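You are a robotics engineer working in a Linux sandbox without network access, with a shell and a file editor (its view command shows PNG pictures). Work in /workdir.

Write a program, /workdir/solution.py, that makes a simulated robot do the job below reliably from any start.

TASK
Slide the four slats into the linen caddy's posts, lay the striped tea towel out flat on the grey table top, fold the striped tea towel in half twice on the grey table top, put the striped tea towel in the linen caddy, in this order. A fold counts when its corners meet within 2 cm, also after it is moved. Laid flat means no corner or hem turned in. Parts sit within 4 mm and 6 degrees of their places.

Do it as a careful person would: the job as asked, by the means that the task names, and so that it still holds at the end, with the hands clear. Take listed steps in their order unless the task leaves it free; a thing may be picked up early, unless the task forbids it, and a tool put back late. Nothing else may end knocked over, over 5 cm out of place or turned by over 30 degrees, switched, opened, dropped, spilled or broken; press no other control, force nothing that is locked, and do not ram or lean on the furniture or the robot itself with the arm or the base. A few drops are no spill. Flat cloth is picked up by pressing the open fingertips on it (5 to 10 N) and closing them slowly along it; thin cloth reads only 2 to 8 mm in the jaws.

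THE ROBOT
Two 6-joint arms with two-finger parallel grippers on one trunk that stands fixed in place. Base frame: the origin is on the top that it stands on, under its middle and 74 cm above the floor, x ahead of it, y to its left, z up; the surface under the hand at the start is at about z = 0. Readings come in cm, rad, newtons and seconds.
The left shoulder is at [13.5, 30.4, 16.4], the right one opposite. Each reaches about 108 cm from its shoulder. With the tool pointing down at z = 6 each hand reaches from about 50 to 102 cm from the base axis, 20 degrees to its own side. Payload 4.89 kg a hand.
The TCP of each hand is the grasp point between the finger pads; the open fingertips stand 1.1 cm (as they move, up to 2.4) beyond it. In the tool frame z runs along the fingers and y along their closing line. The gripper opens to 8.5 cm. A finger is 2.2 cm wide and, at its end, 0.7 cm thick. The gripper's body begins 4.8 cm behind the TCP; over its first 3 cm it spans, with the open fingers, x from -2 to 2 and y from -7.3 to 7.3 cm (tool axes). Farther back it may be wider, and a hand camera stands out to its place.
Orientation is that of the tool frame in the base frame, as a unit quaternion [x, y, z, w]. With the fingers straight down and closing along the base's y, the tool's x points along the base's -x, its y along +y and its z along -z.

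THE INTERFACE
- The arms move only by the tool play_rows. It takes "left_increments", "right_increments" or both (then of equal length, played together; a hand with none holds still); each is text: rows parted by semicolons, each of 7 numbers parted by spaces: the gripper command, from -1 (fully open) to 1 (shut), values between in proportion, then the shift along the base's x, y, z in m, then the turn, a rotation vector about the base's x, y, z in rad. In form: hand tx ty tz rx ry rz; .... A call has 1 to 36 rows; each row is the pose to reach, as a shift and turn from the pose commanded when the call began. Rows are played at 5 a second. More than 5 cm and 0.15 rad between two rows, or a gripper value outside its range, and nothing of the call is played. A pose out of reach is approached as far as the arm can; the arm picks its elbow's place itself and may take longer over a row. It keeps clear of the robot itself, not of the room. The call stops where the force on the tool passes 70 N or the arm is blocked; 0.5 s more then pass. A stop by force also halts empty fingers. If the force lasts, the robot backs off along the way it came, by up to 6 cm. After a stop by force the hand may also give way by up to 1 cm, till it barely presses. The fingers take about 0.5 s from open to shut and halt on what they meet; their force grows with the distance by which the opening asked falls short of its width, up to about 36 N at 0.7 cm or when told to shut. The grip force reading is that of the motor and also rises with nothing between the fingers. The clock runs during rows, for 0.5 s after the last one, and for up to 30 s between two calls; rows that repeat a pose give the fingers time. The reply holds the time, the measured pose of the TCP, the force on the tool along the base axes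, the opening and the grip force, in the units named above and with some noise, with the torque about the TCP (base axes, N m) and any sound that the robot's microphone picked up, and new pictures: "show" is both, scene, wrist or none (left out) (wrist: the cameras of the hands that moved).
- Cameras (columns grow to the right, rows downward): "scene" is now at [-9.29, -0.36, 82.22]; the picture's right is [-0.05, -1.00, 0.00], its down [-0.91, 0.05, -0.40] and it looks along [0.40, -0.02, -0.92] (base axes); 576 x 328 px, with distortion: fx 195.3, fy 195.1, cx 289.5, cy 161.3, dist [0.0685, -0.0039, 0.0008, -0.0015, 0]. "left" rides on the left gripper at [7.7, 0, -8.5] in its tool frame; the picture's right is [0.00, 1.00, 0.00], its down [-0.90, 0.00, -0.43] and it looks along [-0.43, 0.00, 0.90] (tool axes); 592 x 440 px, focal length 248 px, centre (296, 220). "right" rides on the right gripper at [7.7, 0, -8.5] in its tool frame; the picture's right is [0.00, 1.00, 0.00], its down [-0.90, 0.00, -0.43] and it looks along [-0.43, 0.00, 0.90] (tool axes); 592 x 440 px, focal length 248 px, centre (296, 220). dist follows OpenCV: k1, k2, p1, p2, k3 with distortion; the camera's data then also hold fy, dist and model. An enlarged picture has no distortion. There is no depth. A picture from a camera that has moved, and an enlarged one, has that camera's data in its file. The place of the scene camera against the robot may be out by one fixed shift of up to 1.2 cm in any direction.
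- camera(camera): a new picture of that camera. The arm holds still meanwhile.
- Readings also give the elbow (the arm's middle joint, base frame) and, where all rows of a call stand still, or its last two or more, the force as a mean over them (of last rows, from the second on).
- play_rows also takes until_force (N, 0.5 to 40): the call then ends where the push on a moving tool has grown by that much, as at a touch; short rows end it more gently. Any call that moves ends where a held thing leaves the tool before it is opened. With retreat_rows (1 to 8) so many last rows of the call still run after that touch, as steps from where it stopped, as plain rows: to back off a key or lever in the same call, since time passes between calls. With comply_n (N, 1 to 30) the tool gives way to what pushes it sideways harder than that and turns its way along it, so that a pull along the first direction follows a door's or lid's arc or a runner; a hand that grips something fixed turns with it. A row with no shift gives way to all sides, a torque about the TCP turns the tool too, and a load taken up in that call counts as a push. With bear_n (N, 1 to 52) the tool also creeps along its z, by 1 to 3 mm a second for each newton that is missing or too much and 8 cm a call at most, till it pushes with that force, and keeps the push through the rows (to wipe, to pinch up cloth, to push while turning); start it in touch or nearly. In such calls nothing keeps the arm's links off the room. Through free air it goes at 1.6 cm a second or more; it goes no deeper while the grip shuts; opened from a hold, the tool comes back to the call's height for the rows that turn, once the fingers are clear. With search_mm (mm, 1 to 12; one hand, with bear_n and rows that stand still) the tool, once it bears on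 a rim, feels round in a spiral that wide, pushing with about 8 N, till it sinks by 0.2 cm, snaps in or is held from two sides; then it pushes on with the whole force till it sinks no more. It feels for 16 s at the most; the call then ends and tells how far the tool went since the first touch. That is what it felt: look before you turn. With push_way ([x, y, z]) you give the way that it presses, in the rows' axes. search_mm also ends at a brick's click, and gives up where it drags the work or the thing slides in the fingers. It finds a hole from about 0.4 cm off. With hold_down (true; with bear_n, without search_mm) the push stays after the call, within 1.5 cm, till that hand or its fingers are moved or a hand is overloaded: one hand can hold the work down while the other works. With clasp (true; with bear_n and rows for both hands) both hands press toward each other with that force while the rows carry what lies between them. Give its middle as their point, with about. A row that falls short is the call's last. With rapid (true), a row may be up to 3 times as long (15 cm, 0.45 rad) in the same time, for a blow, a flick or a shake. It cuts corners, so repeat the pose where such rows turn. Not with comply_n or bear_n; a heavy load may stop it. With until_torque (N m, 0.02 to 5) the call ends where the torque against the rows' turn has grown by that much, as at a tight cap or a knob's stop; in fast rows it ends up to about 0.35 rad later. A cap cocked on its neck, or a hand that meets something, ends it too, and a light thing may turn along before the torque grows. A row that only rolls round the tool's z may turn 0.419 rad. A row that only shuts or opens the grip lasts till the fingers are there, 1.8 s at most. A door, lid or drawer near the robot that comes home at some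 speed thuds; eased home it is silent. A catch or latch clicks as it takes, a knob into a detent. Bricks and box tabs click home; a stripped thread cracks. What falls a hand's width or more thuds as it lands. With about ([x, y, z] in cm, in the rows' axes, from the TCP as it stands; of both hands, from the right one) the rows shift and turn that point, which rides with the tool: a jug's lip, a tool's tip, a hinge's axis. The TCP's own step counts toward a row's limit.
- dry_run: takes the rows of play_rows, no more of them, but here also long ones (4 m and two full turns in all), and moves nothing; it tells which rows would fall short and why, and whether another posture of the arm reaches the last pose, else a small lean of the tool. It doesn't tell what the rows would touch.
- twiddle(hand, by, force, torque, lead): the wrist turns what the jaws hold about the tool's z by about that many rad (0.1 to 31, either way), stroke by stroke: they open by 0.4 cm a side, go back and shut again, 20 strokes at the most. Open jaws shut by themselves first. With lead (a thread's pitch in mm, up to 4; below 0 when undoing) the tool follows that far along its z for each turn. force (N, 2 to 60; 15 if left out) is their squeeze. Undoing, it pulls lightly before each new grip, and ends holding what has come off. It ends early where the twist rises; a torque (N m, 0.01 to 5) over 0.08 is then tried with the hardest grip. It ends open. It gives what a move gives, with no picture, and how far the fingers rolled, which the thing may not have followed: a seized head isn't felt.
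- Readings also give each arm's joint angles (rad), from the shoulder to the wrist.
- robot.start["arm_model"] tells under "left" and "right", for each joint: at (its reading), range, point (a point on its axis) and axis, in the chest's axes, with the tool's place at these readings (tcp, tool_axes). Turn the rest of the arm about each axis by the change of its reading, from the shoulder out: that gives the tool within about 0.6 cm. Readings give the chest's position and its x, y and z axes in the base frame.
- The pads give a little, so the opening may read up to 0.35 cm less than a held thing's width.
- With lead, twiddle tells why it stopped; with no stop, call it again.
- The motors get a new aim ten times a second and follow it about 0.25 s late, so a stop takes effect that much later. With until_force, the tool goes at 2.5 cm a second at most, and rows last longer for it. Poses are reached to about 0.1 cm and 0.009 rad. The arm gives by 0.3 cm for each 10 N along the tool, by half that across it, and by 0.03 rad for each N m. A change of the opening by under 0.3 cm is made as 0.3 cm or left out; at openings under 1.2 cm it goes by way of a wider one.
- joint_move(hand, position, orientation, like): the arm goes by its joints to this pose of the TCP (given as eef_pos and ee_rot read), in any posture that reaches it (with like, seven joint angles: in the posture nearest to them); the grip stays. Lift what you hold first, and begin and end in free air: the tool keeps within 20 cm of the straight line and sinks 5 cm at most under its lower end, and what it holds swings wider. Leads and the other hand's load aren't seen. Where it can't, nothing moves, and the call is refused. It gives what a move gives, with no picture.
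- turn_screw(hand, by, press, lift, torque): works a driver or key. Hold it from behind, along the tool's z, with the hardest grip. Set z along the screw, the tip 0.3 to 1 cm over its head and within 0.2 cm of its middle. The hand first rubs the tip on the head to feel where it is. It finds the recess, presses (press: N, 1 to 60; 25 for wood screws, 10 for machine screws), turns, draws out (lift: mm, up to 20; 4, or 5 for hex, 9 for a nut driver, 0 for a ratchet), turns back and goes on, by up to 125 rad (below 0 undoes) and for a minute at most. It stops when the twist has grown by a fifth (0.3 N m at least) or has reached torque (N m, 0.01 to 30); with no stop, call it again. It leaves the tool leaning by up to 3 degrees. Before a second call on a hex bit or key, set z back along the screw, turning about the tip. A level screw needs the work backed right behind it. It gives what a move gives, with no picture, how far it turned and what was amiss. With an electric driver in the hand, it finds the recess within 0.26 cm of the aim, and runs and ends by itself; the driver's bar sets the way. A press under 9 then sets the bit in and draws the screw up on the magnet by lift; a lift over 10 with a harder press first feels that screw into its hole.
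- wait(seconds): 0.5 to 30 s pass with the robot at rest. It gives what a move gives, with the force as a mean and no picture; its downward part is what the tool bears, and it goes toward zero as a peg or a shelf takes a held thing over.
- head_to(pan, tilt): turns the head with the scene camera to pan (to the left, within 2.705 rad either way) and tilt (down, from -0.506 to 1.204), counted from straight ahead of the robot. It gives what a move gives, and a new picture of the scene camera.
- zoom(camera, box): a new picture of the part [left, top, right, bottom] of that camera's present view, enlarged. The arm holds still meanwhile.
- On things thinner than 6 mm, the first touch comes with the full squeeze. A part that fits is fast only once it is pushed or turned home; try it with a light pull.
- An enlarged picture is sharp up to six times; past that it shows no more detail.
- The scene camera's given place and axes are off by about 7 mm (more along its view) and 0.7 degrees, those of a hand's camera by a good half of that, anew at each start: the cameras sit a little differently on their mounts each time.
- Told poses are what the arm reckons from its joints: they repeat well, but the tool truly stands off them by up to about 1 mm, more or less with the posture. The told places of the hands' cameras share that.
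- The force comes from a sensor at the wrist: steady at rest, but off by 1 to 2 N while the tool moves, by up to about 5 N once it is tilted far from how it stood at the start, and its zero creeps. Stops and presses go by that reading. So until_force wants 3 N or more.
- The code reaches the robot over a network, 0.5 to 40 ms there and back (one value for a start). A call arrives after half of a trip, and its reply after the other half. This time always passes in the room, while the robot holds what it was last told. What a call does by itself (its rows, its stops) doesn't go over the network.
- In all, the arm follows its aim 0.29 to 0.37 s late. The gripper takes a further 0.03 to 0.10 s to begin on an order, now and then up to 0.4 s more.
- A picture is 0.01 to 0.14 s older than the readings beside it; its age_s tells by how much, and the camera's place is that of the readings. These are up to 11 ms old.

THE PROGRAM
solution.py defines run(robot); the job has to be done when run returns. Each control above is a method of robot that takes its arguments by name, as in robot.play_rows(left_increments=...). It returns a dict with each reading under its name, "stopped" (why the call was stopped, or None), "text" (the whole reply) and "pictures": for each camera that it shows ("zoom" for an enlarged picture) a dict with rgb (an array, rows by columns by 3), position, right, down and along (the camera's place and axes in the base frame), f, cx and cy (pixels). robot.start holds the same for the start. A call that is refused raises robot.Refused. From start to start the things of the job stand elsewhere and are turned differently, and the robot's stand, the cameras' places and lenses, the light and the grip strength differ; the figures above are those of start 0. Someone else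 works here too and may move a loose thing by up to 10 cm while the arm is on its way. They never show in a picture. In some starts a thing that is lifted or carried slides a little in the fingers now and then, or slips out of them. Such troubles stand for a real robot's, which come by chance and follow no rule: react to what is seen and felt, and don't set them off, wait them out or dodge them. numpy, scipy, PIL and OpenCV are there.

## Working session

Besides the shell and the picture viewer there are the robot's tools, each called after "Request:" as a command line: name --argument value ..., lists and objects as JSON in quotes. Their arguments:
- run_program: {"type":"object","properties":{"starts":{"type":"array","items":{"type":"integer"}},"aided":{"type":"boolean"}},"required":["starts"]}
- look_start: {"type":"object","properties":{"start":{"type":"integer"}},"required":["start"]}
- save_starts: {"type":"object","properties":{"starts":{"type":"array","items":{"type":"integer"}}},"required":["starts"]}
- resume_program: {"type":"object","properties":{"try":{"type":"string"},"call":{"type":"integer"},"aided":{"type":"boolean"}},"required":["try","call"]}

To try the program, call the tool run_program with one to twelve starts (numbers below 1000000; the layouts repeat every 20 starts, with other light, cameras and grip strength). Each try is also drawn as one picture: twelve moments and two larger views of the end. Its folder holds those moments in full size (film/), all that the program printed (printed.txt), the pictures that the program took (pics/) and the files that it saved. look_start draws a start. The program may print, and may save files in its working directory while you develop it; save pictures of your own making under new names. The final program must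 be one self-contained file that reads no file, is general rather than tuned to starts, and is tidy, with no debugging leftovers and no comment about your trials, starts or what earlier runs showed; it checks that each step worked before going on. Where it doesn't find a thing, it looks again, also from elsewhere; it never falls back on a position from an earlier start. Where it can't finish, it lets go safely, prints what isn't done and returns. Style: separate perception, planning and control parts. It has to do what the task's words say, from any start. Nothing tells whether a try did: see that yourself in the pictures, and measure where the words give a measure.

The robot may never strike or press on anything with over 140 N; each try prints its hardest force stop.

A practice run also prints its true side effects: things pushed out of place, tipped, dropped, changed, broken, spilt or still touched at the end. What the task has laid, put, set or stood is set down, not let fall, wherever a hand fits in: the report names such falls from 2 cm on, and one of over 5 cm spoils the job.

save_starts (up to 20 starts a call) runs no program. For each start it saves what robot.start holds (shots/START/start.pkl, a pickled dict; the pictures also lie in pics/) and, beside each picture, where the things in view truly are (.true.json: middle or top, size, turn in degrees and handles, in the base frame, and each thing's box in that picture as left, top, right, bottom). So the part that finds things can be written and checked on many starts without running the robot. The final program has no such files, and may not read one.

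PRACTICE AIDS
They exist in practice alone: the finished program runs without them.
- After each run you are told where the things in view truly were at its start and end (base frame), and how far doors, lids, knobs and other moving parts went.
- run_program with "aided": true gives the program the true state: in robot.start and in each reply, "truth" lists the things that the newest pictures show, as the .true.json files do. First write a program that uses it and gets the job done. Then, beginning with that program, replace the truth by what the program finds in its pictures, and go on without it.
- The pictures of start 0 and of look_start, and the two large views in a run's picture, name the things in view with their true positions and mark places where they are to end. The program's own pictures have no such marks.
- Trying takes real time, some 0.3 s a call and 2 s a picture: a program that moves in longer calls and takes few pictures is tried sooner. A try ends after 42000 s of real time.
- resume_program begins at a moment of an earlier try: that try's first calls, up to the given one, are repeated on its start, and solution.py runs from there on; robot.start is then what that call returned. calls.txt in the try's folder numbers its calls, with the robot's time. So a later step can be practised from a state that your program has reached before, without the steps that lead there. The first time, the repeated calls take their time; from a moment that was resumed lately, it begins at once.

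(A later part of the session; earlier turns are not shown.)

```bash
cd /workdir && cat src/50_poses.py src/60_control.py
```

```text
# ======================================================================================
# Planning: poses and paths of the hands
# ======================================================================================

def hand_pose(place, yaw, pitch=0.0):
    """Fingers down, the camera looking toward yaw; a positive pitch makes it look more steeply."""
    return Pose(np.array(place, float), spin(yaw) * Rotation.from_rotvec([0.0, pitch, 0.0]) * FINGERS_DOWN)


def viewpoint(target, yaw, pitch, stand_off):
    """The pose from which a hand's camera sees the target beside the fingers."""
    turn = hand_pose(target, yaw, pitch).turn
    return Pose(target - turn.apply(stand_off * CLEAR_SIGHT + CAMERA_PLACE), turn)


def tip_reach(width):
    """How far the fingertips stand beyond the TCP at this opening."""
    return FINGERTIP - 0.0243 * max(width - 1.07, 0.0) ** 2


def finger_skin(width):
    """Points on the fingers, in the tool frame; they get thicker toward the gripper's body."""
    heights = np.linspace(0.0, 7.0, 15)
    thickness = np.interp(heights, [2.0, 3.7, 5.0], [0.8, 1.5, 3.1])
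    return np.array([[x * FINGER_HALF_WIDTH, side * (width / 2 + part * thick), tip_reach(width) - height]
                     for height, thick in zip(heights, thickness)
                     for x, side, part in itertools.product((-1, 0, 1), (-1, 1), np.linspace(0, 1, 6))])


def arm_heading(hand, place):
    offset = np.asarray(place)[:2] - ARM_BASE[hand]
    return heading(offset) + SIDE[hand] * np.arcsin(min(WRIST_OFFSET / np.linalg.norm(offset), 1.0))


def wrist_angle(hand, place, yaw):
    return wrap(yaw - arm_heading(hand, place))


def easier_yaw(hand, place, yaw):
    """Of the two yaws with the same closing line, the one that twists the wrist less."""
    return yaw if abs(wrist_angle(hand, place, yaw)) <= np.pi / 2 else wrap(yaw + np.pi)


def reach_to_spare(hand, place):
    """How much farther out a hand could go at this height, with its fingers down."""
    stretched = np.sqrt(max(ARM_LENGTH ** 2 - (place[2] + 7.0) ** 2, 0.0)) + 10.0
    return np.hypot(stretched, WRIST_OFFSET) - distance(place[:2], ARM_BASE[hand])


def within_reach(hand, place):
    return distance(place[:2], ARM_BASE[hand]) > LEAST_REACH and reach_to_spare(hand, place) > 1.5


def yaw_and_lean(hand, pose):
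    """A hand's turn as a yaw inside the wrist's range and a lean."""
    turn = pose.turn * FINGERS_DOWN.inv()
    yaw = 2 * np.arctan2(*turn.as_quat()[2:])
    yaw = arm_heading(hand, pose.place) + wrist_angle(hand, pose.place, yaw)
    return np.r_[yaw, (spin(-yaw) * turn).as_rotvec()]


def eased(rows):
    """Fractions of a way that speed up and slow down, and never step farther than 1 / rows."""
    ramp = np.array([0.2, 0.5, 0.8] if rows > 3 else [0.5] if rows > 1 else [])
    steps = np.r_[ramp, np.ones(max(int(np.ceil(rows - 2 * ramp.sum())), 1)), ramp[::-1]]
    return np.cumsum(steps) / steps.sum()


def straight_paths(starts, goals, step):
    """Paths on which the hands arrive together, going at most so many cm in a row."""
    turns = {hand: (yaw_and_lean(hand, starts[hand]), yaw_and_lean(hand, goals[hand])) for hand in goals}
    rows = max(max(distance(starts[hand].place, goals[hand].place), 32 * distance(*turns[hand])) for hand in goals)
    paths = {hand: [] for hand in goals}
    for part, (hand, (first, last)) in itertools.product(eased(rows / step), turns.items()):
        yaw, *lean = first + part * (last - first)
        place = starts[hand].place + part * (goals[hand].place - starts[hand].place)
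        paths[hand].append(Pose(place, spin(yaw) * Rotation.from_rotvec(lean) * FINGERS_DOWN))
    return paths


def paths_through(starts, stages, step):
    paths = {hand: [] for hand in stages[0]}
    for before, stage in zip([starts, *stages], stages):
        for hand, path in straight_paths(before, stage, step).items():
            paths[hand] += path
    return paths


def raised(pose, height):
    return pose.shifted(max(height - pose.place[2], 0.0) * UP)


# ======================================================================================
# Control
# ======================================================================================

MOST_ROWS = 36
CLEAR_HEIGHT = 13.0


class Setback(Exception):
    """A step has not worked; the message says what is amiss."""


class Arms:
    """Moves the two hands and keeps track of what they were last told."""

    def __init__(self, robot):
        self.robot = robot
        self.reading = robot.start
        self.aims = {hand: self.pose(hand) for hand in HANDS}
        self.widths = {hand: min(self.opening(hand), FULL_OPENING) for hand in HANDS}

    def pose(self, hand):
        return Pose(np.array(self.reading[f"{hand}_eef_pos"]), Rotation.from_quat(self.reading[f"{hand}_ee_rot"]))

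    def force(self, hand):
        return np.array(self.reading[f"{hand}_wrist_force"])

    def torque(self, hand):
        return np.array(self.reading[f"{hand}_wrist_torque"])

    def opening(self, hand):
        return float(self.reading[f"{hand}_opening"])

    def row(self, hand, pose, width):
        aim = self.aims[hand]
        numbers = [1 - 2 * width / FULL_OPENING, *(pose.place - aim.place) / 100,
                   *(pose.turn * aim.turn.inv()).as_rotvec()]
        return " ".join(f"{number:.5f}" for number in numbers)

    def follow(self, paths, widths=None, **options):
        """Play paths of equal length, with an opening for each row; returns why they stopped, if so."""
        count = len(next(iter(paths.values())))
        widths = {hand: [self.widths[hand]] * count for hand in paths} | (widths or {})
        for first in range(0, count, MOST_ROWS):
            rows = range(first, min(first + MOST_ROWS, count))
            texts = {f"{hand}_increments": "; ".join(self.row(hand, path[k], widths[hand][k]) for k in rows)
                     for hand, path in paths.items()}
            try:
                self.reading = self.robot.play_rows(**texts, **options)
            except self.robot.Refused as refusal:
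                raise Setback(f"a move was refused: {refusal}") from refusal
            stopped = self.reading["stopped"] or ("out of reach" in self.reading["text"] and "a pose is out of reach")
            for hand, path in paths.items():
                self.aims[hand] = self.pose(hand) if stopped else path[rows[-1]]
                self.widths[hand] = widths[hand][rows[-1]]
            if stopped:
                return stopped
        return None

    def complete(self, paths, width):
        widths = None if width is None else {hand: [width] * len(path) for hand, path in paths.items()}
        stopped = self.follow(paths, widths)
        if stopped:
            raise Setback(stopped)

    def move(self, *stages, step=4.5, width=None):
        """Go straight to each set of poses in turn."""
        self.complete(paths_through(self.aims, stages, step), width)

    def lead(self, *stances, step=2.5, width=None):
        """Take up each of these stances in turn."""
        self.complete(stance_paths([stances[0].of(self.aims), *stances], step), width)

    def travel(self, goals, height=CLEAR_HEIGHT, **options):
        """Go to these poses by a way that keeps above this height."""
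        over = {hand: raised(goal, height) for hand, goal in goals.items()}
        stages = [over, goals] if any(goal.place[2] < height - 0.5 for goal in goals.values()) else [goals]
        if any(self.aims[hand].place[2] < height - 0.5 for hand in goals):
            stages.insert(0, {hand: raised(self.aims[hand], height) for hand in goals})
        self.move(*stages, **options)

    def trim(self, hand, goal):
        """Take out what is left between a hand and its goal."""
        for _ in range(3):
            pose = self.pose(hand)
            if distance(pose.place[:2], goal.place[:2]) < 0.03 and (pose.turn * goal.turn.inv()).magnitude() < 0.003:
                break
            self.aims[hand] = pose
            self.move({hand: goal})

    def shift(self, hands, shift, step=4.5):
        self.move({hand: self.aims[hand].shifted(shift) for hand in hands}, step=step)

    def grip(self, hands, width):
        self.follow({hand: [self.aims[hand]] for hand in hands}, {hand: [width] for hand in hands})

    def rest(self, seconds=0.5):
        self.reading = self.robot.wait(seconds=seconds)

    def push(self, hand, shift, force, step=0.3):
        """Go slowly until the push has grown by this force; tells whether it did."""
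        start = self.aims[hand]
        parts = np.linspace(0, 1, int(np.ceil(np.linalg.norm(shift) / step)) + 1)[1:]
        stopped = self.follow({hand: [start.shifted(part * np.asarray(shift)) for part in parts]}, until_force=force)
        if stopped:
            self.aims[hand] = start.shifted(unit(shift) * ((self.pose(hand).place - start.place) @ unit(shift)))
        return bool(stopped)


class Cameras:
    """Takes enlarged pictures, corrected for how each hand camera truly sits on its mount."""

    def __init__(self, robot, arms):
        self.robot = robot
        self.arms = arms
        self.whole = {name: View.of(picture) for name, picture in robot.start["pictures"].items()}
        self.corrections = {name: np.zeros(6) for name in self.whole}

    def look(self, name, points):
        """A picture of the part of the camera's view that holds these points."""
        whole = self.whole[name]
        if name in HANDS:
            mount = Pose(CAMERA_PLACE, Rotation.from_matrix(CAMERA_AXES.T))
            whole = replace(whole, camera=self.arms.pose(name) * mount)
        pixels = whole.pixels(points)
        low = np.clip(pixels.min(axis=0) - 8, 0, whole.size - 100)
        high = np.clip(pixels.max(axis=0) + 8, low + 60, whole.size)
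        reply = self.robot.zoom(camera=name, box=[int(edge) for edge in (*low, *high)])
        return View.of(reply["pictures"]["zoom"]).remounted(self.corrections[name])
```

```bash
cd /workdir && cat src/40_cloth.py src/70_survey.py
```

```text
# ======================================================================================
# Perception: the table and the towel
# ======================================================================================

TOWEL_MAP = Grid((16.0, -84.0), (82.0, 30.0), 0.15)
OUTLINE_STEP = 0.25
CLOTH_TOP = 0.25
NEAR_LEFT, FAR_LEFT, FAR_RIGHT, NEAR_RIGHT = range(4)
LEFT_SIDE, FAR, RIGHT_SIDE, NEAR = range(4)


@dataclass(frozen=True)
class Room:
    """The free part of the table: its far edge, its right edge and the caddy on its left."""
    far: float
    right: float
    caddy: Body

    @property
    def left(self):
        return float(self.caddy.corners()[:, 1].min())


def find_room(view, caddy):
    """The table's grey ends ahead of the camera and to its right; the floor beyond is warmer."""
    rgb, seen = view.from_above(TOWEL_MAP, 0.0)
    tone = tones_against_table(rgb, seen)
    grey = seen & (tone[..., WARMTH] < 0.11) & (tone[..., LIGHTNESS] > -1.0)
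    row, column = TOWEL_MAP.cells(view.camera.place).astype(int)
    band = int(18.0 / TOWEL_MAP.cell)
    rows = np.flatnonzero(ndimage.median_filter(grey[:, column - band:column + band].mean(axis=1), 15) > 0.5)
    columns = np.flatnonzero(ndimage.median_filter(grey[row - band:row + band].mean(axis=0), 15) > 0.5)
    return Room(*TOWEL_MAP.places([rows[-1] + 0.5, columns[0] - 0.5]), caddy) if len(rows) and len(columns) else None


def disc(radius):
    size = 2 * int(round(radius / TOWEL_MAP.cell)) + 1
    return cv2.getStructuringElement(cv2.MORPH_ELLIPSE, (size, size))


def grown(mask, radius):
    change = cv2.dilate if radius > 0 else cv2.erode
    return change(mask.astype(np.uint8), disc(abs(radius))).astype(bool)


def parts_touching(mask, seeds):
    labels = ndimage.label(mask)[0]
    return mask & np.isin(labels, labels[seeds])


def hidden_by(points, view, z):
    """The cells at this height that lie behind the hull of these points."""
    eye = view.camera.place
    shadow = eye + (points - eye) * (eye[2] - z) / (eye[2] - points[:, 2:])
    cells = cv2.convexHull(np.round(TOWEL_MAP.cells(shadow)[:, ::-1]).astype(np.int32))
    return cv2.fillConvexPoly(np.zeros(TOWEL_MAP.shape, np.uint8), cells, 1).astype(bool)


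def towel_cells(rgb, clear):
    """The cells of the towel and of its stripes. Shadows and sheen are soft, the towel's edge is sharp."""
    tone = tones_against_table(rgb, clear)
    stripes = clear & (tone[..., WARMTH] > 0.45) & (tone[..., LIGHTNESS] > -0.9)
    if stripes.sum() * TOWEL_MAP.cell ** 2 < 1.0:
        return None
    red = np.log(cv2.GaussianBlur(rgb[..., 0], (0, 0), 0.8) + 12.0)
    white = np.percentile(red[grown(stripes, 1.0) & clear], 80)
    grey = np.median(np.r_[red[clear & (red < white - 0.25)], white - 0.25])
    slope = np.hypot(*np.gradient(red)) / TOWEL_MAP.cell
    plain = grown(clear & (slope < 0.2) & (red < (grey + white) / 2), -0.45) & ~grown(stripes, 2.0)
    warm = clear & (tone[..., WARMTH] > 0.13) & grown(stripes, 3.2) & ~grown(stripes, 0.45) | stripes
    markers = np.zeros(TOWEL_MAP.shape, np.int32)
    markers[parts_touching(plain, grown(~clear, 1.0))] = 1
    markers[warm | (clear & (red > white - 0.15 * (white - grey)))] = 2
    levels = np.where(clear, np.clip(120 * (red - white) + 230, 30, 255), 0).astype(np.uint8)
    basin = clear & (cv2.watershed(np.dstack([levels] * 3), markers) != 1)
    nearest = ndimage.distance_transform_edt(grown(basin | ~clear, 0.45), return_distances=False, return_indices=True)
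    cells = grown(grown(basin & (red > red[tuple(nearest)] + 0.15) | warm, 0.3), -0.3)
    return ndimage.binary_fill_holes(cells), stripes


@dataclass(frozen=True)
class Corner:
    """A point of the outline, with the ways from it along the hem and along the short edge.

    The score tells how well the stripes and the angle there suit a true corner of the towel, the
    freedom how much bare table lies beside its two edges.
    """
    place: np.ndarray
    hem: np.ndarray
    edge: np.ndarray
    score: float
    freedom: float

    @property
    def is_true(self):
        return self.score > 0.7

    @property
    def inward(self):
        return unit(self.hem + self.edge)


class Towel:
    """The towel as it lies: its cells on the map, its outline and the corners of that."""

    def __init__(self, cells, stripes):
        self.cells, self.stripes = cells, stripes
        self.area = cells.sum() * TOWEL_MAP.cell ** 2
        contour = max(cv2.findContours(cells.astype(np.uint8), cv2.RETR_EXTERNAL, cv2.CHAIN_APPROX_NONE)[0], key=len)
        points = ndimage.gaussian_filter1d(TOWEL_MAP.places(contour[:, 0, ::-1]), 1.0, axis=0, mode="wrap")
        run = np.r_[0.0, np.cumsum(np.linalg.norm(np.diff(points, axis=0), axis=1))]
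        self.outline = np.column_stack([np.interp(np.arange(0, run[-1], OUTLINE_STEP), run, part) for part in points.T])
        self.middle = self.outline.mean(axis=0)
        self.corners = [self.corner_at(index) for index in self.bends()]

    @staticmethod
    def seen_in(view, room):
        """The towel on the free part of the table, if it is there."""
        rgb, seen = view.from_above(TOWEL_MAP, CLOTH_TOP)
        x, y, _ = np.moveaxis(TOWEL_MAP.points(0.0), -1, 0)
        free = (x < room.far) & (y > room.right) & ~hidden_by(room.caddy.corners(), view, CLOTH_TOP)
        found = towel_cells(rgb, ndimage.binary_erosion(seen & free & (y < room.caddy.pose.place[1]), disc(0.45)))
        if found is None:
            return None
        cells, stripes = found
        labels, count = ndimage.label(cells)
        largest = np.argmax(ndimage.sum_labels(grown(stripes, 4.0), labels, range(1, count + 1))) + 1
        return Towel(labels == largest, stripes) if (labels == largest).sum() * TOWEL_MAP.cell ** 2 > 20.0 else None

    def bends(self):
        """Where the outline turns sharply outward."""
        span = int(2.0 / OUTLINE_STEP)
        before = unit(self.outline - np.roll(self.outline, span, axis=0))
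        after = unit(np.roll(self.outline, -span, axis=0) - self.outline)
        turn = np.arctan2(before[:, 0] * after[:, 1] - before[:, 1] * after[:, 0], (before * after).sum(axis=1))
        turn *= np.sign(turn.sum())
        return np.flatnonzero((turn > 0.55) & (turn == ndimage.maximum_filter1d(turn, 2 * span + 1, mode="wrap")))

    def corner_at(self, index):
        place = self.outline[index]
        steps = np.arange(int(0.5 / OUTLINE_STEP), int(3.5 / OUTLINE_STEP))
        arms = [self.outline.take(index + side * steps, axis=0, mode="wrap") for side in (-1, 1)]
        ways = [unit(arm[len(arm) // 2:].mean(axis=0) - arm[:len(arm) // 2].mean(axis=0)) for arm in arms]
        crookedness = sum(np.std(arm @ left_of(way)) for arm, way in zip(arms, ways))
        shape = np.clip(1.1 - (ways[0] @ ways[1]) ** 2 - crookedness, 0.0, 1.1)
        beside = [place + run * way - other for way, other in (ways, ways[::-1]) for run in np.arange(0.0, 8.0, 0.25)]
        freedom = 1.0 - TOWEL_MAP.sample(self.cells, beside).mean()
        return max((Corner(place, hem, edge, shape * self.stripe_match(place, hem, edge), freedom)
                    for hem, edge in (ways, ways[::-1])), key=lambda corner: corner.score)

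    def stripe_match(self, place, hem, edge):
        """The share of lines across the hem on which a white band is followed by the wide stripe."""
        depths = np.arange(0.4, 4.6, 0.15)
        lines = place + np.arange(0.7, 4.0, 0.5)[:, None, None] * hem + depths[:, None] * edge
        orange = TOWEL_MAP.sample(self.stripes, lines) > 0.5
        first = depths[orange.argmax(axis=1)]
        return float(np.mean((1.3 < first) & (first < 3.2) & (orange.sum(axis=1) >= 5)))

    def hem_shows(self, start, end):
        """Whether a stripe lies open beside most of this line."""
        across = np.arange(-4.5, 4.5, 0.3)[:, None] * left_of(unit(end - start))
        lines = np.linspace(start, end, 24)[3:-3, None] + across
        return (TOWEL_MAP.sample(self.stripes, lines) > 0.5).any(axis=1).mean() > 0.8

    def halfway(self, start, end):
        """The point halfway along the outline between two of its corners."""
        first, last = (np.argmin(np.linalg.norm(self.outline - corner, axis=1)) for corner in (start, end))
        return self.outline[int(round(first + wrap(last - first, len(self.outline)) / 2)) % len(self.outline)]

    def oblong(self):
        """The outline's outermost points: near left, far left, far right and near right."""
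        angle = wrap(np.radians(cv2.minAreaRect(self.outline.astype(np.float32))[2]), np.pi / 2)
        diagonals = [direction(angle + 3 * np.pi / 4 - k * np.pi / 2) for k in range(4)]
        return np.array([self.outline[np.argmax(self.outline @ way)] + 0.15 * way for way in diagonals])

    def size(self):
        """The lengths of the oblong's left, far, right and near side."""
        corners = self.oblong()
        return np.linalg.norm(np.roll(corners, -1, axis=0) - corners, axis=1)

    def unevenness(self):
        """How far the outline strays from the oblong's sides."""
        corners = self.oblong().astype(np.float32)
        return max(abs(cv2.pointPolygonTest(corners, tuple(point), True)) for point in self.outline)

    def lies_flat(self):
        true_corners = [corner.place for corner in self.corners if corner.is_true]
        return (all(any(distance(place, corner) < 1.0 for place in true_corners) for corner in self.oblong())
                and np.abs(self.size() - [TOWEL_SHORT, TOWEL_LONG] * 2).max() < 1.3
                and self.area > 0.96 * TOWEL_LONG * TOWEL_SHORT and self.unevenness() < 1.9)


# ======================================================================================
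# The job: keeping track of the caddy
# ======================================================================================

OUT_OF_SIGHT = {LEFT: hand_pose([58.0, 30.0, 36.0], 0.0), RIGHT: hand_pose([58.0, -12.0, 36.0], 0.0)}
OUT_OF_THE_WAY = {LEFT: hand_pose([48.0, 54.0, 30.0], 0.0), RIGHT: hand_pose([48.0, -42.0, 30.0], 0.0)}
WORK_AREA = block((45.0, -3.0), (30.0, 62.0), POST_TOP)


class CaddyWatch:
    """Knows where the caddy is, which of its sides are filled, and where the loose slats are."""

    def __init__(self, arms, cameras):
        self.arms, self.cameras = arms, cameras
        self.caddy = None
        self.filled = set()
        self.loose = []

    def seated(self, caddy=None):
        return [slots(caddy or self.caddy)[side] for side in sorted(self.filled)]

    def overview(self):
        self.arms.travel(OUT_OF_SIGHT)
        return self.cameras.look("scene", WORK_AREA)

    def view_from(self, hand, pose, points):
        self.arms.travel(OUT_OF_THE_WAY | {hand: pose})
        self.arms.rest()
        return self.cameras.look(hand, points)

    def search(self):
        """Find the caddy roughly: from the head, or failing that from a hand."""
        caddy = spot_caddy(self.overview())
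        for y in (10.0, 35.0, -15.0):
            caddy = caddy or spot_caddy(self.view_from(LEFT, viewpoint([45.0, y, 0.0], 0.0, 0.1, 46.0), WORK_AREA))
        if caddy is None:
            raise Setback("the caddy is not to be seen")
        self.caddy = self.turned_like_before(caddy)

    def turned_like_before(self, caddy):
        before = self.caddy.pose.yaw if self.caddy else 0.0
        return caddy.at(Pose(caddy.pose.place, spin(before + wrap(caddy.pose.yaw - before, np.pi))))

    def surroundings(self):
        return self.caddy.pose.outward(block((0.0, 0.0), CADDY_HALF + 2.5, POST_TOP))

    def sighting(self, view, freedom, least=0.75):
        """The caddy fitted to a picture, from where it was or else from where it is spotted."""
        for spot in (lambda _: self.caddy, spot_caddy):
            guess = spot(view)
            if guess is not None:
                guess = self.turned_like_before(guess)
                fit = fit_body([view], guess, freedom, [*self.seated(guess), *self.loose])
                if fit.agreement > least:
                    return fit
        return None

    def viewpoints(self, hand):
        """Poses round the caddy from which this hand sees it; those farther aside come first."""
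        for aside, yaw, side in itertools.product((15.0, 6.0), (0.0, -np.pi / 2, -np.pi / 4), (1, -1)):
            yaw *= SIDE[hand]
            pose = viewpoint(self.caddy.pose.place + at_height(side * aside * left_of(direction(yaw)), 3.0), yaw, 0.1, 36.0)
            if within_reach(hand, pose.place) and distance(pose.place, OUT_OF_THE_WAY[OTHER[hand]].place) > 20.0:
                yield pose

    def calibrate(self, hand):
        """Look at the caddy from several sides to learn how this hand's camera is mounted."""
        correction = self.cameras.corrections[hand] = np.zeros(6)
        views = [self.view_from(hand, pose, self.surroundings()) for pose in itertools.islice(self.viewpoints(hand), 4)]
        for least in (0.5, 0.75):
            fits = [self.sighting(view.remounted(correction), NEARLY_ON_TABLE, least) for view in views]
            sightings = [replace(fit.matches[0], view=view) for view, fit in zip(views, fits) if fit]
            correction, caddy, error = calibrate(sightings, self.caddy)
        if len(sightings) < 3 or error > 0.6:
            raise Setback(f"the {hand} camera's views of the caddy don't agree")
        self.cameras.corrections[hand], self.caddy = correction, caddy

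    def measure(self, hand=LEFT, aside=0.0):
        """Look at the caddy from above and take its place from that."""
        for _ in range(2):
            pose = viewpoint(self.caddy.pose.place + [0.0, aside, 3.0], 0.0, 0.1, 38.0)
            view = self.view_from(hand, pose, self.surroundings())
            fit = self.sighting(view, ON_TABLE)
            if fit:
                self.caddy = fit.body
                return view
            self.search()
        raise Setback("the caddy can't be made out clearly")

    def check_slats(self):
        """Measure the caddy and forget every slat that isn't where it should be."""
        view = self.measure(aside=5.0)
        for side in sorted(self.filled):
            slot = slots(self.caddy)[side]
            others = [self.caddy, *self.loose, *(slots(self.caddy)[other] for other in self.filled - {side})]
            fit = fit_body([view], slot, ON_TABLE / 20, others, 5)
            if fit.agreement < 0.5 or not sits_in(fit.body, slot):
                self.filled.remove(side)
        if self.loose:
            view = self.cameras.look(LEFT, np.concatenate([slat.corners() for slat in self.loose]))
            fits = [fit_body([view], slat, ON_TABLE / 10, self.beside(slat), 5) for slat in self.loose]
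            self.loose = [slat for slat, fit in zip(self.loose, fits) if fit.agreement > 0.5]

    def beside(self, slat):
        return [self.caddy, *self.seated(), *(other for other in self.loose if other is not slat)]

    def missing(self):
        """The lengths of the slats that aren't accounted for."""
        return set(Counter(map(slat_length, slots(self.caddy))) - Counter(map(slat_length, self.seated() + self.loose)))

    def inspect(self, place, yaw):
        """Look for slats round a place, from above it and from both sides of this direction."""
        middle, yaw = at_height(place, 2.0), easier_yaw(LEFT, place, yaw)
        poses = [viewpoint(middle + at_height(aside * left_of(direction(yaw))), yaw, 0.1, 40.0)
                 for aside in np.linspace(-18.0, 18.0, 13)]
        poses = [pose for pose in poses if within_reach(LEFT, pose.place)]
        if len(poses) < 5:
            return
        above = min(poses[2:-2], key=lambda pose: distance(pose.place, middle))
        views = [self.view_from(LEFT, pose, block(place, (18.0, 18.0), POST_TOP))
                 for pose in (poses[0], above, poses[-1])]
        while self.missing():
            found = find_slats(views, middle, self.caddy, self.seated() + self.loose, self.missing())
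            known = len(self.filled) + len(self.loose)
            for slat in found:
                sides = {side for side, slot in enumerate(slots(self.caddy)) if sits_in(slat, slot)}
                self.filled |= sides
                self.loose += [] if sides or slat_length(slat) not in self.missing() else [slat]
            if len(self.filled) + len(self.loose) == known:
                break

    def take_stock(self, last_seen=None):
        """Account for all four slats, looking first where one was last seen and then everywhere."""
        self.check_slats()
        if self.missing() and last_seen is not None:
            self.inspect(last_seen.place, last_seen.yaw)
        if self.missing():
            known = [*self.seated(), *self.loose]
            patches = spot_green(self.overview())
            patches.sort(key=lambda patch: any(slat.gap([at_height(patch[0], 3.0)]) < 3.0 for slat in known))
            for place, yaw in patches:
                if self.missing():
                    self.inspect(place, yaw)
```

```bash
cd /workdir && cat src/52_slat_plans.py src/72_slats.py
```

```text
# ======================================================================================
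# Planning: the slats
# ======================================================================================

SLAT_OPENING = 2.2
SLAT_BITE = 1.1
CARRY_HEIGHT = POST_TOP + 1.8

# Shifts along and across a slat, and turns, with which it is offered to the grooves.
GROOVE_SEARCH = [(0, 0, 0), (0, 0.08, 0), (0, -0.08, 0), (0, 0, 0.006), (0, 0, -0.006),
                 (0.3, 0, 0), (-0.3, 0, 0), (0, 0.16, 0), (0, -0.16, 0)]


def slots(caddy):
    """The four slats as they are to sit."""
    x, y = POST_PLACE
    sides = [(LONG_SLAT, 0, -y, 0), (LONG_SLAT, 0, y, 0), (SHORT_SLAT, x, 0, np.pi / 2), (SHORT_SLAT, -x, 0, np.pi / 2)]
    return [slat_body(length, caddy.pose * Pose(np.array([*xy, SLAT_TOP - SLAT_HEIGHT / 2]), spin(yaw)))
            for length, *xy, yaw in sides]


def sits_in(slat, slot):
    """Whether a slat is within 3.5 mm and a few degrees of this place."""
    aligned = np.abs(np.diag((slot.pose.turn.inv() * slat.pose.turn).as_matrix())).min() > np.cos(0.07)
    return slat_length(slat) == slat_length(slot) and aligned and distance(slat.pose.place, slot.pose.place) < 0.35


@dataclass(frozen=True)
class SlatGrasp:
    """A way to take a slat: lean is how far it is from standing, span the width between the jaws."""
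    pose: Pose
    width: float
    span: float
    lean: float
    room: float

    @property
    def by_faces(self):
        return self.span == SLAT_THICKNESS


def slat_grasp(slat, obstacles):
    """Take a standing slat by its faces and a fallen one by its edges, where the fingers have room."""
    along, _, upward = slat.pose.turn.as_matrix().T
    upward = upward if upward[2] > 0 else -upward
    along = along * np.sign(along[:2] @ direction(easier_yaw(LEFT, slat.pose.place, heading(along))))
    over = unit(UP - along[2] * along)
    lean = float(np.arccos(min(upward @ over, 1.0)))
    if lean < 0.45:
        over, span, width, rise = upward, SLAT_THICKNESS, SLAT_OPENING, SLAT_HEIGHT / 2 - SLAT_BITE
    else:
        span = SLAT_HEIGHT * np.sin(lean) + SLAT_THICKNESS * np.cos(lean)
        lower_corner = (SLAT_THICKNESS * np.sin(lean) - SLAT_HEIGHT * np.cos(lean)) / 2
        width, rise = span + 1.1, lower_corner - 0.45 + tip_reach(span)
    turn = Rotation.from_matrix(np.column_stack([-along, np.cross(over, along), -over]))
    grasps = []
    for offset in (0, 2, -2, 4, -4, 6, -6, 8, -8):
        pose = Pose(slat.pose.place + offset * along + rise * over, turn)
        room = min(thing.gap(pose.outward(finger_skin(width))) for thing in obstacles)
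        grasps.append(SlatGrasp(pose, width, span, lean, min(room, 0.2)))
    return max(grasps, key=lambda grasp: grasp.room)


def holding_pose(hand, held, goal, near):
    """The hand's pose, with the fingers down, that puts the middle of a held slat at the goal."""
    yaw = near + wrap(goal.yaw - near, np.pi)
    if abs(wrist_angle(hand, goal.place, yaw)) > WRIST_RANGE - 0.3:
        yaw += np.pi
    pose = hand_pose(goal.place, yaw)
    return pose.shifted(-pose.turn.apply(held))


def handover_poses(place, held):
    """The hands lean apart, so that the right one meets the edge of the slat that the left holds flat."""
    slat = Pose(place, Rotation.from_rotvec([np.pi / 4, 0.0, 0.0]))
    turn = slat.turn.inv() * FINGERS_DOWN
    aside = held[0] - 6.0 * (1 if held[0] > 0 else -1)
    taker = slat * hand_pose([aside, 0.0, SLAT_HEIGHT / 2 - SLAT_BITE + 0.5], 0.0)
    return Pose(place - turn.apply(held), turn), taker


# ======================================================================================
# The job: the slats
# ======================================================================================

class SlatFitter:
    """Slides the slats into the posts with the left hand."""

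    def __init__(self, arms, cameras, watch):
        self.arms, self.cameras, self.watch = arms, cameras, watch
        self.last_seen = None

    def fit_all(self):
        for _ in range(20):
            try:
                self.watch.take_stock(self.last_seen)
                if len(self.watch.filled) == 4:
                    return
                self.advance(*self.next_slat())
            except Setback as setback:
                print(f"Trying a slat again: {setback}")
                self.let_go()
        raise Setback("a slat won't go into its posts")

    def next_slat(self):
        """The loose slat that is nearest to the caddy, the way to take it and the side for it."""
        watch = self.watch
        choices = [(slat, side) for slat in watch.loose for side, slot in enumerate(slots(watch.caddy))
                   if side not in watch.filled and slat_length(slot) == slat_length(slat)]
        if not choices:
            raise Setback("a slat is not to be found")
        slat, side = min(choices, key=lambda choice: distance(choice[0].pose.place, watch.caddy.pose.place))
        return slat, slat_grasp(slat, watch.beside(slat)), side

    def advance(self, slat, grasp, side):
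        """Bring a slat one step nearer: free it, lay it flat, stand it up or slide it in."""
        grasp = self.approach(slat, grasp)
        held = grasp.pose.inward(self.last_seen.place)
        if grasp.room < 0.0 and not grasp.by_faces:
            self.draw_clear(slat, grasp)
            return
        self.pick(slat, grasp)
        if grasp.by_faces:
            self.slide_in(slat, held, side)
        elif grasp.lean > 1.25 and self.arms.opening(LEFT) > SLAT_HEIGHT - 0.4:
            self.stand_up(held)
        else:
            self.set_on_floor(LEFT, held)

    def approach(self, slat, grasp):
        """Stop over the slat and make sure that it is still there."""
        others = self.watch.beside(slat)
        self.watch.loose = [other for other in self.watch.loose if other is not slat]
        self.last_seen = slat.pose
        self.arms.travel({LEFT: grasp.pose.shifted(12.0 * UP)}, width=grasp.width)
        fit = fit_body([self.cameras.look(LEFT, slat.corners())], slat, ON_TABLE / 10, others, 6)
        if fit.agreement < 0.35:
            raise Setback("the slat has been moved")
        if grasp.lean > 0.1:
            return grasp
        self.last_seen = fit.body.pose
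        return slat_grasp(fit.body, others)

    def pick(self, slat, grasp):
        arms = self.arms
        arms.move({LEFT: grasp.pose.nudged([0.0, 0.0, -4.5, 0.0, 0.0, 0.0])})
        if arms.push(LEFT, grasp.pose.place - arms.aims[LEFT].place, 5.0, step=0.5):
            if distance(arms.pose(LEFT).place, grasp.pose.place) > (1.5 if grasp.by_faces else 0.4):
                raise Setback("the fingers don't get round the slat")
            arms.shift([LEFT], 0.25 * UP)
        arms.grip([LEFT], 0.0)
        if arms.opening(LEFT) > grasp.span + 0.6:
            self.release(LEFT)
            raise Setback("the fingers have closed on more than the slat")
        self.check_hold(LEFT)
        self.carry(LEFT, arms.aims[LEFT].shifted((CARRY_HEIGHT - slat.corners()[:, 2].min()) * UP))

    def holds(self, hand):
        return self.arms.widths[hand] == 0.0 and self.arms.opening(hand) > SLAT_THICKNESS / 2

    def check_hold(self, hand):
        if not self.holds(hand):
            raise Setback("the slat is not in the fingers")

    def carry(self, hand, *poses):
        try:
            self.arms.move(*({hand: pose} for pose in poses), step=3.0)
        finally:
            self.last_seen = self.arms.pose(hand)
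        self.check_hold(hand)

    def slide_in(self, slat, held, side):
        arms, watch = self.arms, self.watch
        home = holding_pose(LEFT, held, slots(watch.caddy)[side].pose, arms.aims[LEFT].yaw + np.pi)
        inward = unit(at_height(watch.caddy.pose.place - slots(watch.caddy)[side].pose.place))
        self.carry(LEFT, home.shifted(3.0 * inward + (CARRY_HEIGHT - CADDY_FLOOR) * UP))
        in_hand = slat.at(arms.pose(LEFT) * Pose(held, FINGERS_DOWN))
        view = self.cameras.look(LEFT, watch.surroundings())
        fit = fit_body([view], watch.caddy, ON_TABLE / 10, [in_hand, *watch.seated()], 5)
        if fit.agreement < 0.3 or distance(fit.body.pose.place, watch.caddy.pose.place) > 0.25:
            watch.measure()
            home = holding_pose(LEFT, held, slots(watch.caddy)[side].pose, home.yaw + np.pi)
        self.carry(LEFT, home.shifted((CARRY_HEIGHT - CADDY_FLOOR) * UP))
        self.find_grooves(home)
        arms.push(LEFT, (home.place[2] - 0.6 - arms.aims[LEFT].place[2]) * UP, 10.0, step=0.4)
        self.release(LEFT)
        watch.filled.add(side)

    def find_grooves(self, home):
        """Lower the slat gently, a little to one side or the other until it enters both posts."""
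        arms = self.arms
        rim = home.shifted((POST_TOP - CADDY_FLOOR) * UP)
        arms.push(LEFT, (rim.place[2] + 0.35 - arms.aims[LEFT].place[2]) * UP, 4.0)
        for along, across, turn in GROOVE_SEARCH:
            self.check_hold(LEFT)
            height = max(arms.aims[LEFT].place[2] + 0.15, rim.place[2] + 0.4)
            goal = raised(rim.nudged([along, across, 0.0, 0.0, 0.0, turn]), height)
            arms.move({LEFT: goal})
            arms.trim(LEFT, goal)
            if not arms.push(LEFT, (rim.place[2] - 1.2 - height) * UP, 3.5, step=0.2):
                return
            arms.shift([LEFT], 0.2 * UP)
        raise Setback("the slat doesn't enter the grooves")

    def release(self, hand):
        self.arms.grip([hand], min(self.arms.opening(hand) + SLAT_OPENING - SLAT_THICKNESS, FULL_OPENING))
        self.arms.move({hand: raised(self.arms.aims[hand], CLEAR_HEIGHT)}, step=3.0)

    def set_on_floor(self, hand, held):
        """Set a slat down slantwise in the middle of the caddy, where there is room all round it."""
        spot = self.watch.caddy.pose * Pose((CARRY_HEIGHT + SLAT_HEIGHT / 2) * UP, spin(0.55))
        self.carry(hand, holding_pose(hand, held, spot, self.arms.aims[hand].yaw + np.pi))
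        self.arms.push(hand, -(CARRY_HEIGHT + SLAT_HEIGHT / 2) * UP, 4.0, step=0.4)
        self.release(hand)

    def stand_up(self, held):
        """Pass a slat that is held flat to the right hand, which stands it on its edge."""
        arms = self.arms
        place = at_height(self.watch.caddy.pose.place, CARRY_HEIGHT + SLAT_HEIGHT / 2)
        giver, taker = handover_poses(place, held)
        self.carry(LEFT, giver)
        taken, taker = taker.inward(place), arms.pose(LEFT) * giver.inverse() * taker
        arms.move({RIGHT: taker.nudged([0.0, 0.0, -7.0, 0.0, 0.0, 0.0])}, width=SLAT_OPENING + 1.0)
        arms.push(RIGHT, taker.place - arms.aims[RIGHT].place, 5.0, step=0.5)
        arms.grip([RIGHT], 0.0)
        self.check_hold(RIGHT)
        arms.grip([LEFT], SLAT_HEIGHT + 1.5)
        arms.move({LEFT: arms.aims[LEFT].nudged([0.0, 0.0, -8.0, 0.0, 0.0, 0.0])}, {LEFT: OUT_OF_THE_WAY[LEFT]})
        self.set_on_floor(RIGHT, taken)

    def draw_clear(self, slat, grasp):
        """Slide a lying slat away from its neighbours with the fingertips."""
        arms, others = self.arms, self.watch.beside(slat)
        ways = [side * at_height(left_of(direction(slat.pose.yaw))) for side in (-1, 1)]
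        way = max(ways, key=lambda each: min(thing.gap([at_height(slat.pose.place + 4 * each, 4.0)]) for thing in others))
        arms.move({LEFT: Pose(slat.pose.place + (FINGERTIP + 3.0) * UP, grasp.pose.turn)}, width=0.5)
        arms.push(LEFT, -4.0 * UP, 4.0)
        arms.shift([LEFT], -0.1 * UP)
        arms.push(LEFT, 3.0 * way, 8.0)
        self.release(LEFT)

    def let_go(self):
        """After a setback: empty hands draw back, and a slat that is still held is set down."""
        arms = self.arms
        holder = next((hand for hand in HANDS if self.holds(hand)), None)
        for hand in set(HANDS) - {holder}:
            if arms.aims[hand].place[2] < 2 * CLEAR_HEIGHT:
                arms.grip([hand], max(arms.widths[hand], SLAT_OPENING))
                arms.move({hand: arms.aims[hand].nudged([0.0, 0.0, -8.0, 0.0, 0.0, 0.0])})
            if holder:
                arms.travel({hand: OUT_OF_THE_WAY[hand]})
        if holder:
            try:
                self.set_on_floor(holder, np.array([0.0, 0.0, SLAT_HEIGHT / 2 - SLAT_BITE]))
            except Setback:
                self.release(holder)
```

```bash
cd /workdir && cat src/30_rigid.py
```

```text
# ======================================================================================
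# Perception: the caddy and the slats
# ======================================================================================

TONE_STEP = {WARMTH: 0.35, GREENNESS: 0.08}


def caddy_blocks():
    """The caddy as blocks (low corner, high corner): its floor, and four slotted posts."""
    blocks = [[[*-CADDY_HALF, 0.0], [*CADDY_HALF, CADDY_FLOOR]]]
    inner, deep = -POST_HALF, -POST_HALF - SLOT_DEPTH
    post = np.array([[[inner, inner], [POST_HALF, POST_HALF]],
                     [[deep, SLOT_HALF], [inner, POST_HALF]], [[deep, inner], [inner, -SLOT_HALF]],
                     [[SLOT_HALF, deep], [POST_HALF, inner]], [[inner, deep], [-SLOT_HALF, inner]]])
    for signs in itertools.product((-1, 1), repeat=2):
        for low, high in np.sort((post + POST_PLACE) * signs, axis=1):
            blocks.append([[*low, CADDY_FLOOR], [*high, POST_TOP]])
    return np.array(blocks)


@dataclass(frozen=True)
class Body:
    """A rigid thing that is made of blocks, with the tone that tells it from its background."""
    blocks: np.ndarray
    pose: Pose
    tone: int

    def at(self, pose):
        return replace(self, pose=pose)

    def corners(self):
        low, high = self.blocks[:, 0].min(0), self.blocks[:, 1].max(0)
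        return self.pose.outward(list(itertools.product(*zip(low, high))))

    def gap(self, points):
        """How near the nearest of these points comes to the body."""
        points = self.pose.inward(points)[:, None]
        outside = np.maximum(self.blocks[:, 0] - points, points - self.blocks[:, 1])
        return float(outside.max(axis=-1).min())

    def crosses(self, starts, ends):
        """Which of these stretches pass through the body."""
        starts = self.pose.inward(starts)[:, None]
        ways = self.pose.inward(ends).reshape(-1, 1, 3) - starts
        ways = np.where(np.abs(ways) < 1e-9, 1e-9, ways)
        a, b = (self.blocks[:, 0] - starts) / ways, (self.blocks[:, 1] - starts) / ways
        enter, leave = np.minimum(a, b).max(-1), np.maximum(a, b).min(-1)
        return np.any((enter < leave) & (leave > 0) & (enter < 1), axis=1)


def caddy_body(pose):
    return Body(caddy_blocks(), pose, WARMTH)


def slat_body(length, pose):
    """A slat; its frame lies at its middle, with x along it and y through it."""
    half = np.array([length, SLAT_THICKNESS, SLAT_HEIGHT]) / 2
    return Body(np.array([[-half, half]]), pose, GREENNESS)


def slat_length(slat):
    return float(2 * slat.blocks[0, 1, 0])


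def outline(body, eye, others, clear):
    """Points of the outline, with tangents and normals, that have so much clear space behind them."""
    local_eye = body.pose.inward(eye)
    points, tangents, normals = [], [], []
    for (low, high), axis, a, b in itertools.product(body.blocks, range(3), (-1, 1), (-1, 1)):
        tangent, first, second = np.roll(np.eye(3), -axis, axis=0)
        faces = a * first + b * second
        middle = (low + high) / 2 + faces * ((high - low) / 2 - EDGE_RADIUS)
        sight = local_eye - middle
        if (a * first @ sight > 0) == (b * second @ sight > 0):
            continue
        normal = unit(np.cross(tangent, sight))
        normal *= np.sign(normal @ faces)
        reach = max((high - low)[axis] / 2 - 0.22, 0.0)
        count = int(np.ceil(6 * np.sqrt(reach))) + 1
        for along in np.linspace(-reach, reach, count):
            points.append(middle + along * tangent + EDGE_RADIUS * normal)
            tangents.append(tangent)
            normals.append(normal)
    points, tangents, normals = np.array(points), np.array(tangents), np.array(normals)
    beside = body.pose.outward(points + 0.12 * normals)
    onward = unit(beside - eye)
    free = beside[:, 2] > 0.3
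    for thing in (body, *others):
        free &= ~thing.crosses(beside + onward * (clear if thing.tone == body.tone else 0.0), eye)
    return points[free], tangents[free], normals[free]


@dataclass(frozen=True)
class EdgeMatches:
    """Points of a body's outline, and where a picture shows the edge that belongs to each."""
    view: View
    points: np.ndarray
    pixels: np.ndarray
    across: np.ndarray
    expected: int

    def errors(self, pose, correction=None):
        view = self.view if correction is None else self.view.remounted(correction)
        return np.sum((view.pixels(pose.outward(self.points)) - self.pixels) * self.across, axis=1)


def match_edges(view, body, reach, others=(), by_tone=False):
    """Look within so many pixels of the outline for the end of the body's tone, or for any edge."""
    points, tangents, normals = outline(body, view.camera.place, others, 20.0 if by_tone else 0.5)
    if not len(points):
        return EdgeMatches(view, points, points[:, :2], points[:, :2], 0)
    pixels = view.pixels(body.pose.outward(points))
    along = unit(view.pixels(body.pose.outward(points + 0.1 * tangents)) - pixels)
    across = along[:, ::-1] * [1, -1]
    outside = view.pixels(body.pose.outward(points + 0.1 * normals)) - pixels
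    across *= np.sign(np.sum(across * outside, axis=1, keepdims=True))
    steps = np.arange(-reach - 2, reach + 2.1, 0.5)
    line = pixels[:, None] + steps[:, None] * across[:, None]
    profile = np.mean([view.colours(line + k * along[:, None]) for k in (-1.5, 0, 1.5)], axis=0)
    if by_tone:
        tone = tones(profile)[..., body.tone] / TONE_STEP[body.tone]
        tone = np.minimum(tone, tone.min(axis=1, keepdims=True) + 1.0)
        strength = -ndimage.gaussian_filter1d(tone, 2.0, axis=1, order=1) / 0.04
    else:
        strength = np.linalg.norm(ndimage.gaussian_filter1d(profile, 1.2, axis=1, order=1), axis=2) / 2.5
    inner = strength[:, 1:-1]
    peaks = np.where((inner > strength[:, :-2]) & (inner >= strength[:, 2:]), inner, 0.0)
    scores = peaks * np.exp(-0.5 * (steps[1:-1] / reach) ** 2) * (np.abs(steps[1:-1]) <= reach)
    rows, best = np.arange(len(points)), np.argmax(scores, axis=1) + 1
    before, top, after = (strength[rows, best + k] for k in (-1, 0, 1))
    offsets = steps[best] + 0.25 * (after - before) / np.maximum(2 * top - before - after, 1e-6)
    shown = view.shows(pixels, reach + 3)
    found = shown & (scores.max(axis=1) > 1.0)
    pixels = pixels + offsets[:, None] * across
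    return EdgeMatches(view, points[found], pixels[found], across[found], int(shown.sum()))


ON_TABLE = np.array([3.0, 3.0, 1e-4, 1e-5, 1e-5, 0.3])
NEARLY_ON_TABLE = np.array([3.0, 3.0, 1.0, 0.005, 0.005, 0.3])
ANY_WAY = np.array([0.5, 0.5, 0.5, 0.1, 0.05, 0.05])


@dataclass(frozen=True)
class Fit:
    body: Body
    matches: list

    @property
    def agreement(self):
        """The share of the outline that lies on an edge."""
        close = sum(np.sum(np.abs(each.errors(self.body.pose)) < 1.3) for each in self.matches)
        return float(close) / max(sum(each.expected for each in self.matches), 12)


def fit_body(views, body, freedom, others=(), reach=12):
    """Move a body, as far as its six freedoms suggest, until its outline lies on the pictures' edges."""
    first = body.pose
    change = np.zeros(6)
    for reach, by_tone in ((reach, True), (5, True), (2.5, False), (2, False)):
        matches = [match_edges(view, body, reach, others, by_tone) for view in views]

        def errors(guess):
            return np.concatenate([*(each.errors(first.nudged(guess * freedom)) for each in matches), 0.5 * guess])

        if sum(len(each.points) for each in matches) >= 12:
            change = least_squares(errors, change, loss="cauchy", f_scale=reach / 4).x
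        body = body.at(first.nudged(change * freedom))
    return Fit(body, matches)


def calibrate(sightings, caddy):
    """The correction of a hand camera's mount that makes its views of the caddy agree."""
    spread = np.array([0.4, 0.4, 0.4, 0.007, 0.007, 0.007])

    def placed(guess):
        return caddy.pose.nudged([guess[6], guess[7], 0.0, 0.0, 0.0, guess[8] * 0.05])

    def errors(guess):
        seen = [m.errors(placed(guess), guess[:6] * spread) + guess[9] for m in sightings]
        return np.concatenate([*seen, 0.5 * guess[:6]])

    guess = least_squares(errors, np.zeros(10), loss="soft_l1").x
    guess = least_squares(errors, guess, loss="cauchy", f_scale=0.6).x
    return guess[:6] * spread, caddy.at(placed(guess)), float(np.median(np.abs(errors(guess))))


def oblong(half, angle, cell, size):
    """A mask of a turned rectangle in the middle of a square of cells."""
    offsets = (np.moveaxis(np.indices((size, size)), 0, -1) - size // 2) * cell
    along = direction(angle)
    return (np.abs(offsets @ along) < half[0]) & (np.abs(offsets @ left_of(along)) < half[1])


def spot_caddy(view):
    """Find the caddy roughly, as a wooden rectangle with table all round it."""
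    grid = Grid((0.0, -60.0), (90.0, 70.0), 0.5)
    rgb, seen = view.from_above(grid, CADDY_FLOOR)
    wood = np.clip((tones_against_table(rgb, seen)[..., WARMTH] - 0.1) / 0.2, 0, 1)
    wood = np.where(seen, wood, 0.3).astype(np.float32)
    best_score, best = 0.55, None
    for angle in np.radians(np.arange(-90, 90, 1.5)):
        inside, whole = (oblong(CADDY_HALF + rim, angle, grid.cell, 91) for rim in (0.0, 1.7))
        band = inside & ~oblong(CADDY_HALF - 2.0, angle, grid.cell, 91)
        around = whole & ~inside
        pattern = 0.5 * (inside / inside.sum() + band / band.sum()) - around / around.sum()
        scores = cv2.filter2D(wood, -1, pattern.astype(np.float32))
        cell = np.unravel_index(np.argmax(scores), scores.shape)
        if scores[cell] > best_score:
            best_score, best = scores[cell], Pose(at_height(grid.places(cell)), spin(angle))
    return best and caddy_body(best)


def slat_colour(rgb):
    """How much each pixel looks like a slat, from -1 to 1; glare bleaches their green to white."""
    tone = cv2.GaussianBlur(tones_against_table(rgb), (0, 0), 0.7)
    green = np.where(tone[..., WARMTH] > -0.25, np.clip((tone[..., GREENNESS] - 0.02) / 0.012, -1, 1), -1.0)
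    return np.where(rgb[..., 1] > 246, np.where(rgb[..., 2] > 222, 1.0, -1.0), green).astype(np.float32)


def spot_green(view):
    """The middle and the direction of each patch that has the colour of the slats."""
    grid = Grid((10.0, -50.0), (80.0, 70.0), 0.4)
    rgb, seen = view.from_above(grid, SLAT_TOP / 2)
    tone = tones_against_table(rgb, seen)
    green = ndimage.binary_opening(seen & (tone[..., GREENNESS] > 0.032) & (tone[..., WARMTH] > -0.18))
    labels, count = ndimage.label(ndimage.binary_dilation(green, iterations=3))
    patches = [grid.places(np.argwhere(green & (labels == k + 1))) for k in range(count)]
    return [(patch.mean(axis=0), heading(main_axis(patch))) for patch in patches if len(patch) > 60]


class SlatEvidence:
    """The green in several pictures that the slats known so far don't account for."""

    def __init__(self, views, known):
        self.views = views
        self.maps = [slat_colour(view.rgb) for view in views]
        for slat in known:
            self.discount(slat)

    def discount(self, slat):
        for view, green in zip(self.views, self.maps):
            hull = cv2.convexHull(view.pixels(slat.corners()).round().astype(np.int32))
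            cv2.fillConvexPoly(green, hull, 0.0)
            cv2.polylines(green, [hull], True, 0.0, 3)

    def at(self, points):
        return np.array([ndimage.map_coordinates(green, np.moveaxis(view.pixels(points), -1, 0)[::-1], order=0)
                         for view, green in zip(self.views, self.maps)])

    def lumps(self, middle):
        """The connected parts of space that are green from every side, the largest first."""
        grid = Grid(tuple(middle[:2] - 26), tuple(middle[:2] + 26), 0.3)
        points = np.array([grid.points(z) for z in np.arange(0.3, 11.5, 0.4)])
        green = self.at(points)
        labels, _ = ndimage.label((green.min(axis=0) >= 0) & (green.sum(axis=0) > 1.2), np.ones((3, 3, 3)))
        sizes = np.bincount(labels.ravel())[1:]
        return [points[labels == k + 1] for k in np.argsort(-sizes)[:5] if sizes[k] > 150]

    def cover(self, slat, places, turns):
        """For each pose, the green area that the slat would cover, less the area that isn't green."""
        half = slat.blocks[0, 1]
        rim = [(y, z) for y in (-1, 1) for z in np.linspace(-0.85, 0.85, 6)] + [(0, -1), (0, 1)]
        skin = np.array([(x, *rim[k * 5 % len(rim)]) for k, x in enumerate(np.linspace(-1, 1, 16 * len(rim)))])
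        on_face = np.abs(skin[:, 1]) == 1
        points = places[:, None] + (skin * half) @ turns.inv().as_matrix()
        total = 0.0
        for view, green in zip(self.views, self.at(points)):
            sight = np.abs(turns.inv().apply(unit(places - view.camera.place)))
            total += green[:, on_face].mean(axis=1) * sight[:, 1] * half[2]
            total += green[:, ~on_face].mean(axis=1) * sight[:, 2] * half[1]
        return total * half[0]

    def best_cover(self, lump, length, standing):
        """Search at random, ever more narrowly, for the pose in which a slat covers this lump best."""
        axis, middle = main_axis(lump), (lump.min(axis=0) + lump.max(axis=0)) / 2
        mean = np.r_[middle, heading(axis), -np.arcsin(axis[2]), 0.0]
        spread = np.array([1.0, 1.0, 1.0, 0.04, 0.06, 1.2])
        if standing:
            mean[[2, 4]], spread[[2, 4, 5]] = (SLAT_TOP - SLAT_HEIGHT / 2, 0.0), 0.0
        slat, chance = slat_body(length, None), np.random.default_rng(0)
        guesses = mean + spread * chance.normal(size=(100 if standing else 900, 6))
        for _ in range(8 if standing else 20):
            scores = self.cover(slat, guesses[:, :3], Rotation.from_euler("ZYX", guesses[:, 3:]))
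            best = guesses[np.argsort(-scores)[:10]]
            spread *= 0.85
            guesses = np.r_[best, np.tile(best, (12, 1)) + 0.4 * spread * chance.normal(size=(120, 6))]
        best[0, 5] = wrap(best[0, 5], np.pi)
        return scores.max(), slat.at(Pose(best[0, :3], Rotation.from_euler("ZYX", best[0, 3:])))


def find_slats(views, middle, caddy, known, lengths):
    """Find slats of these lengths, standing, leaning or lying, beside the ones that are known."""
    evidence, guesses = SlatEvidence(views, known), []
    for lump in evidence.lumps(middle):
        if np.ptp(lump @ main_axis(lump)) > SHORT_SLAT / 2:
            covers = [[evidence.best_cover(lump, length, standing) for length in lengths] for standing in (True, False)]
            guesses.append([max(each, key=lambda cover: cover[0])[1] for each in covers])
    found = []
    for group in guesses:
        others = [caddy, *known, *(other[0] for other in guesses if other is not group)]
        fit = max((fit_body(views, guess, ANY_WAY, others, 5) for guess in group), key=lambda each: each.agreement)
        if fit.agreement > 0.6 and all(distance(fit.body.pose.place, slat.pose.place) > 1 for slat in found):
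            found.append(fit.body)
    return found
```

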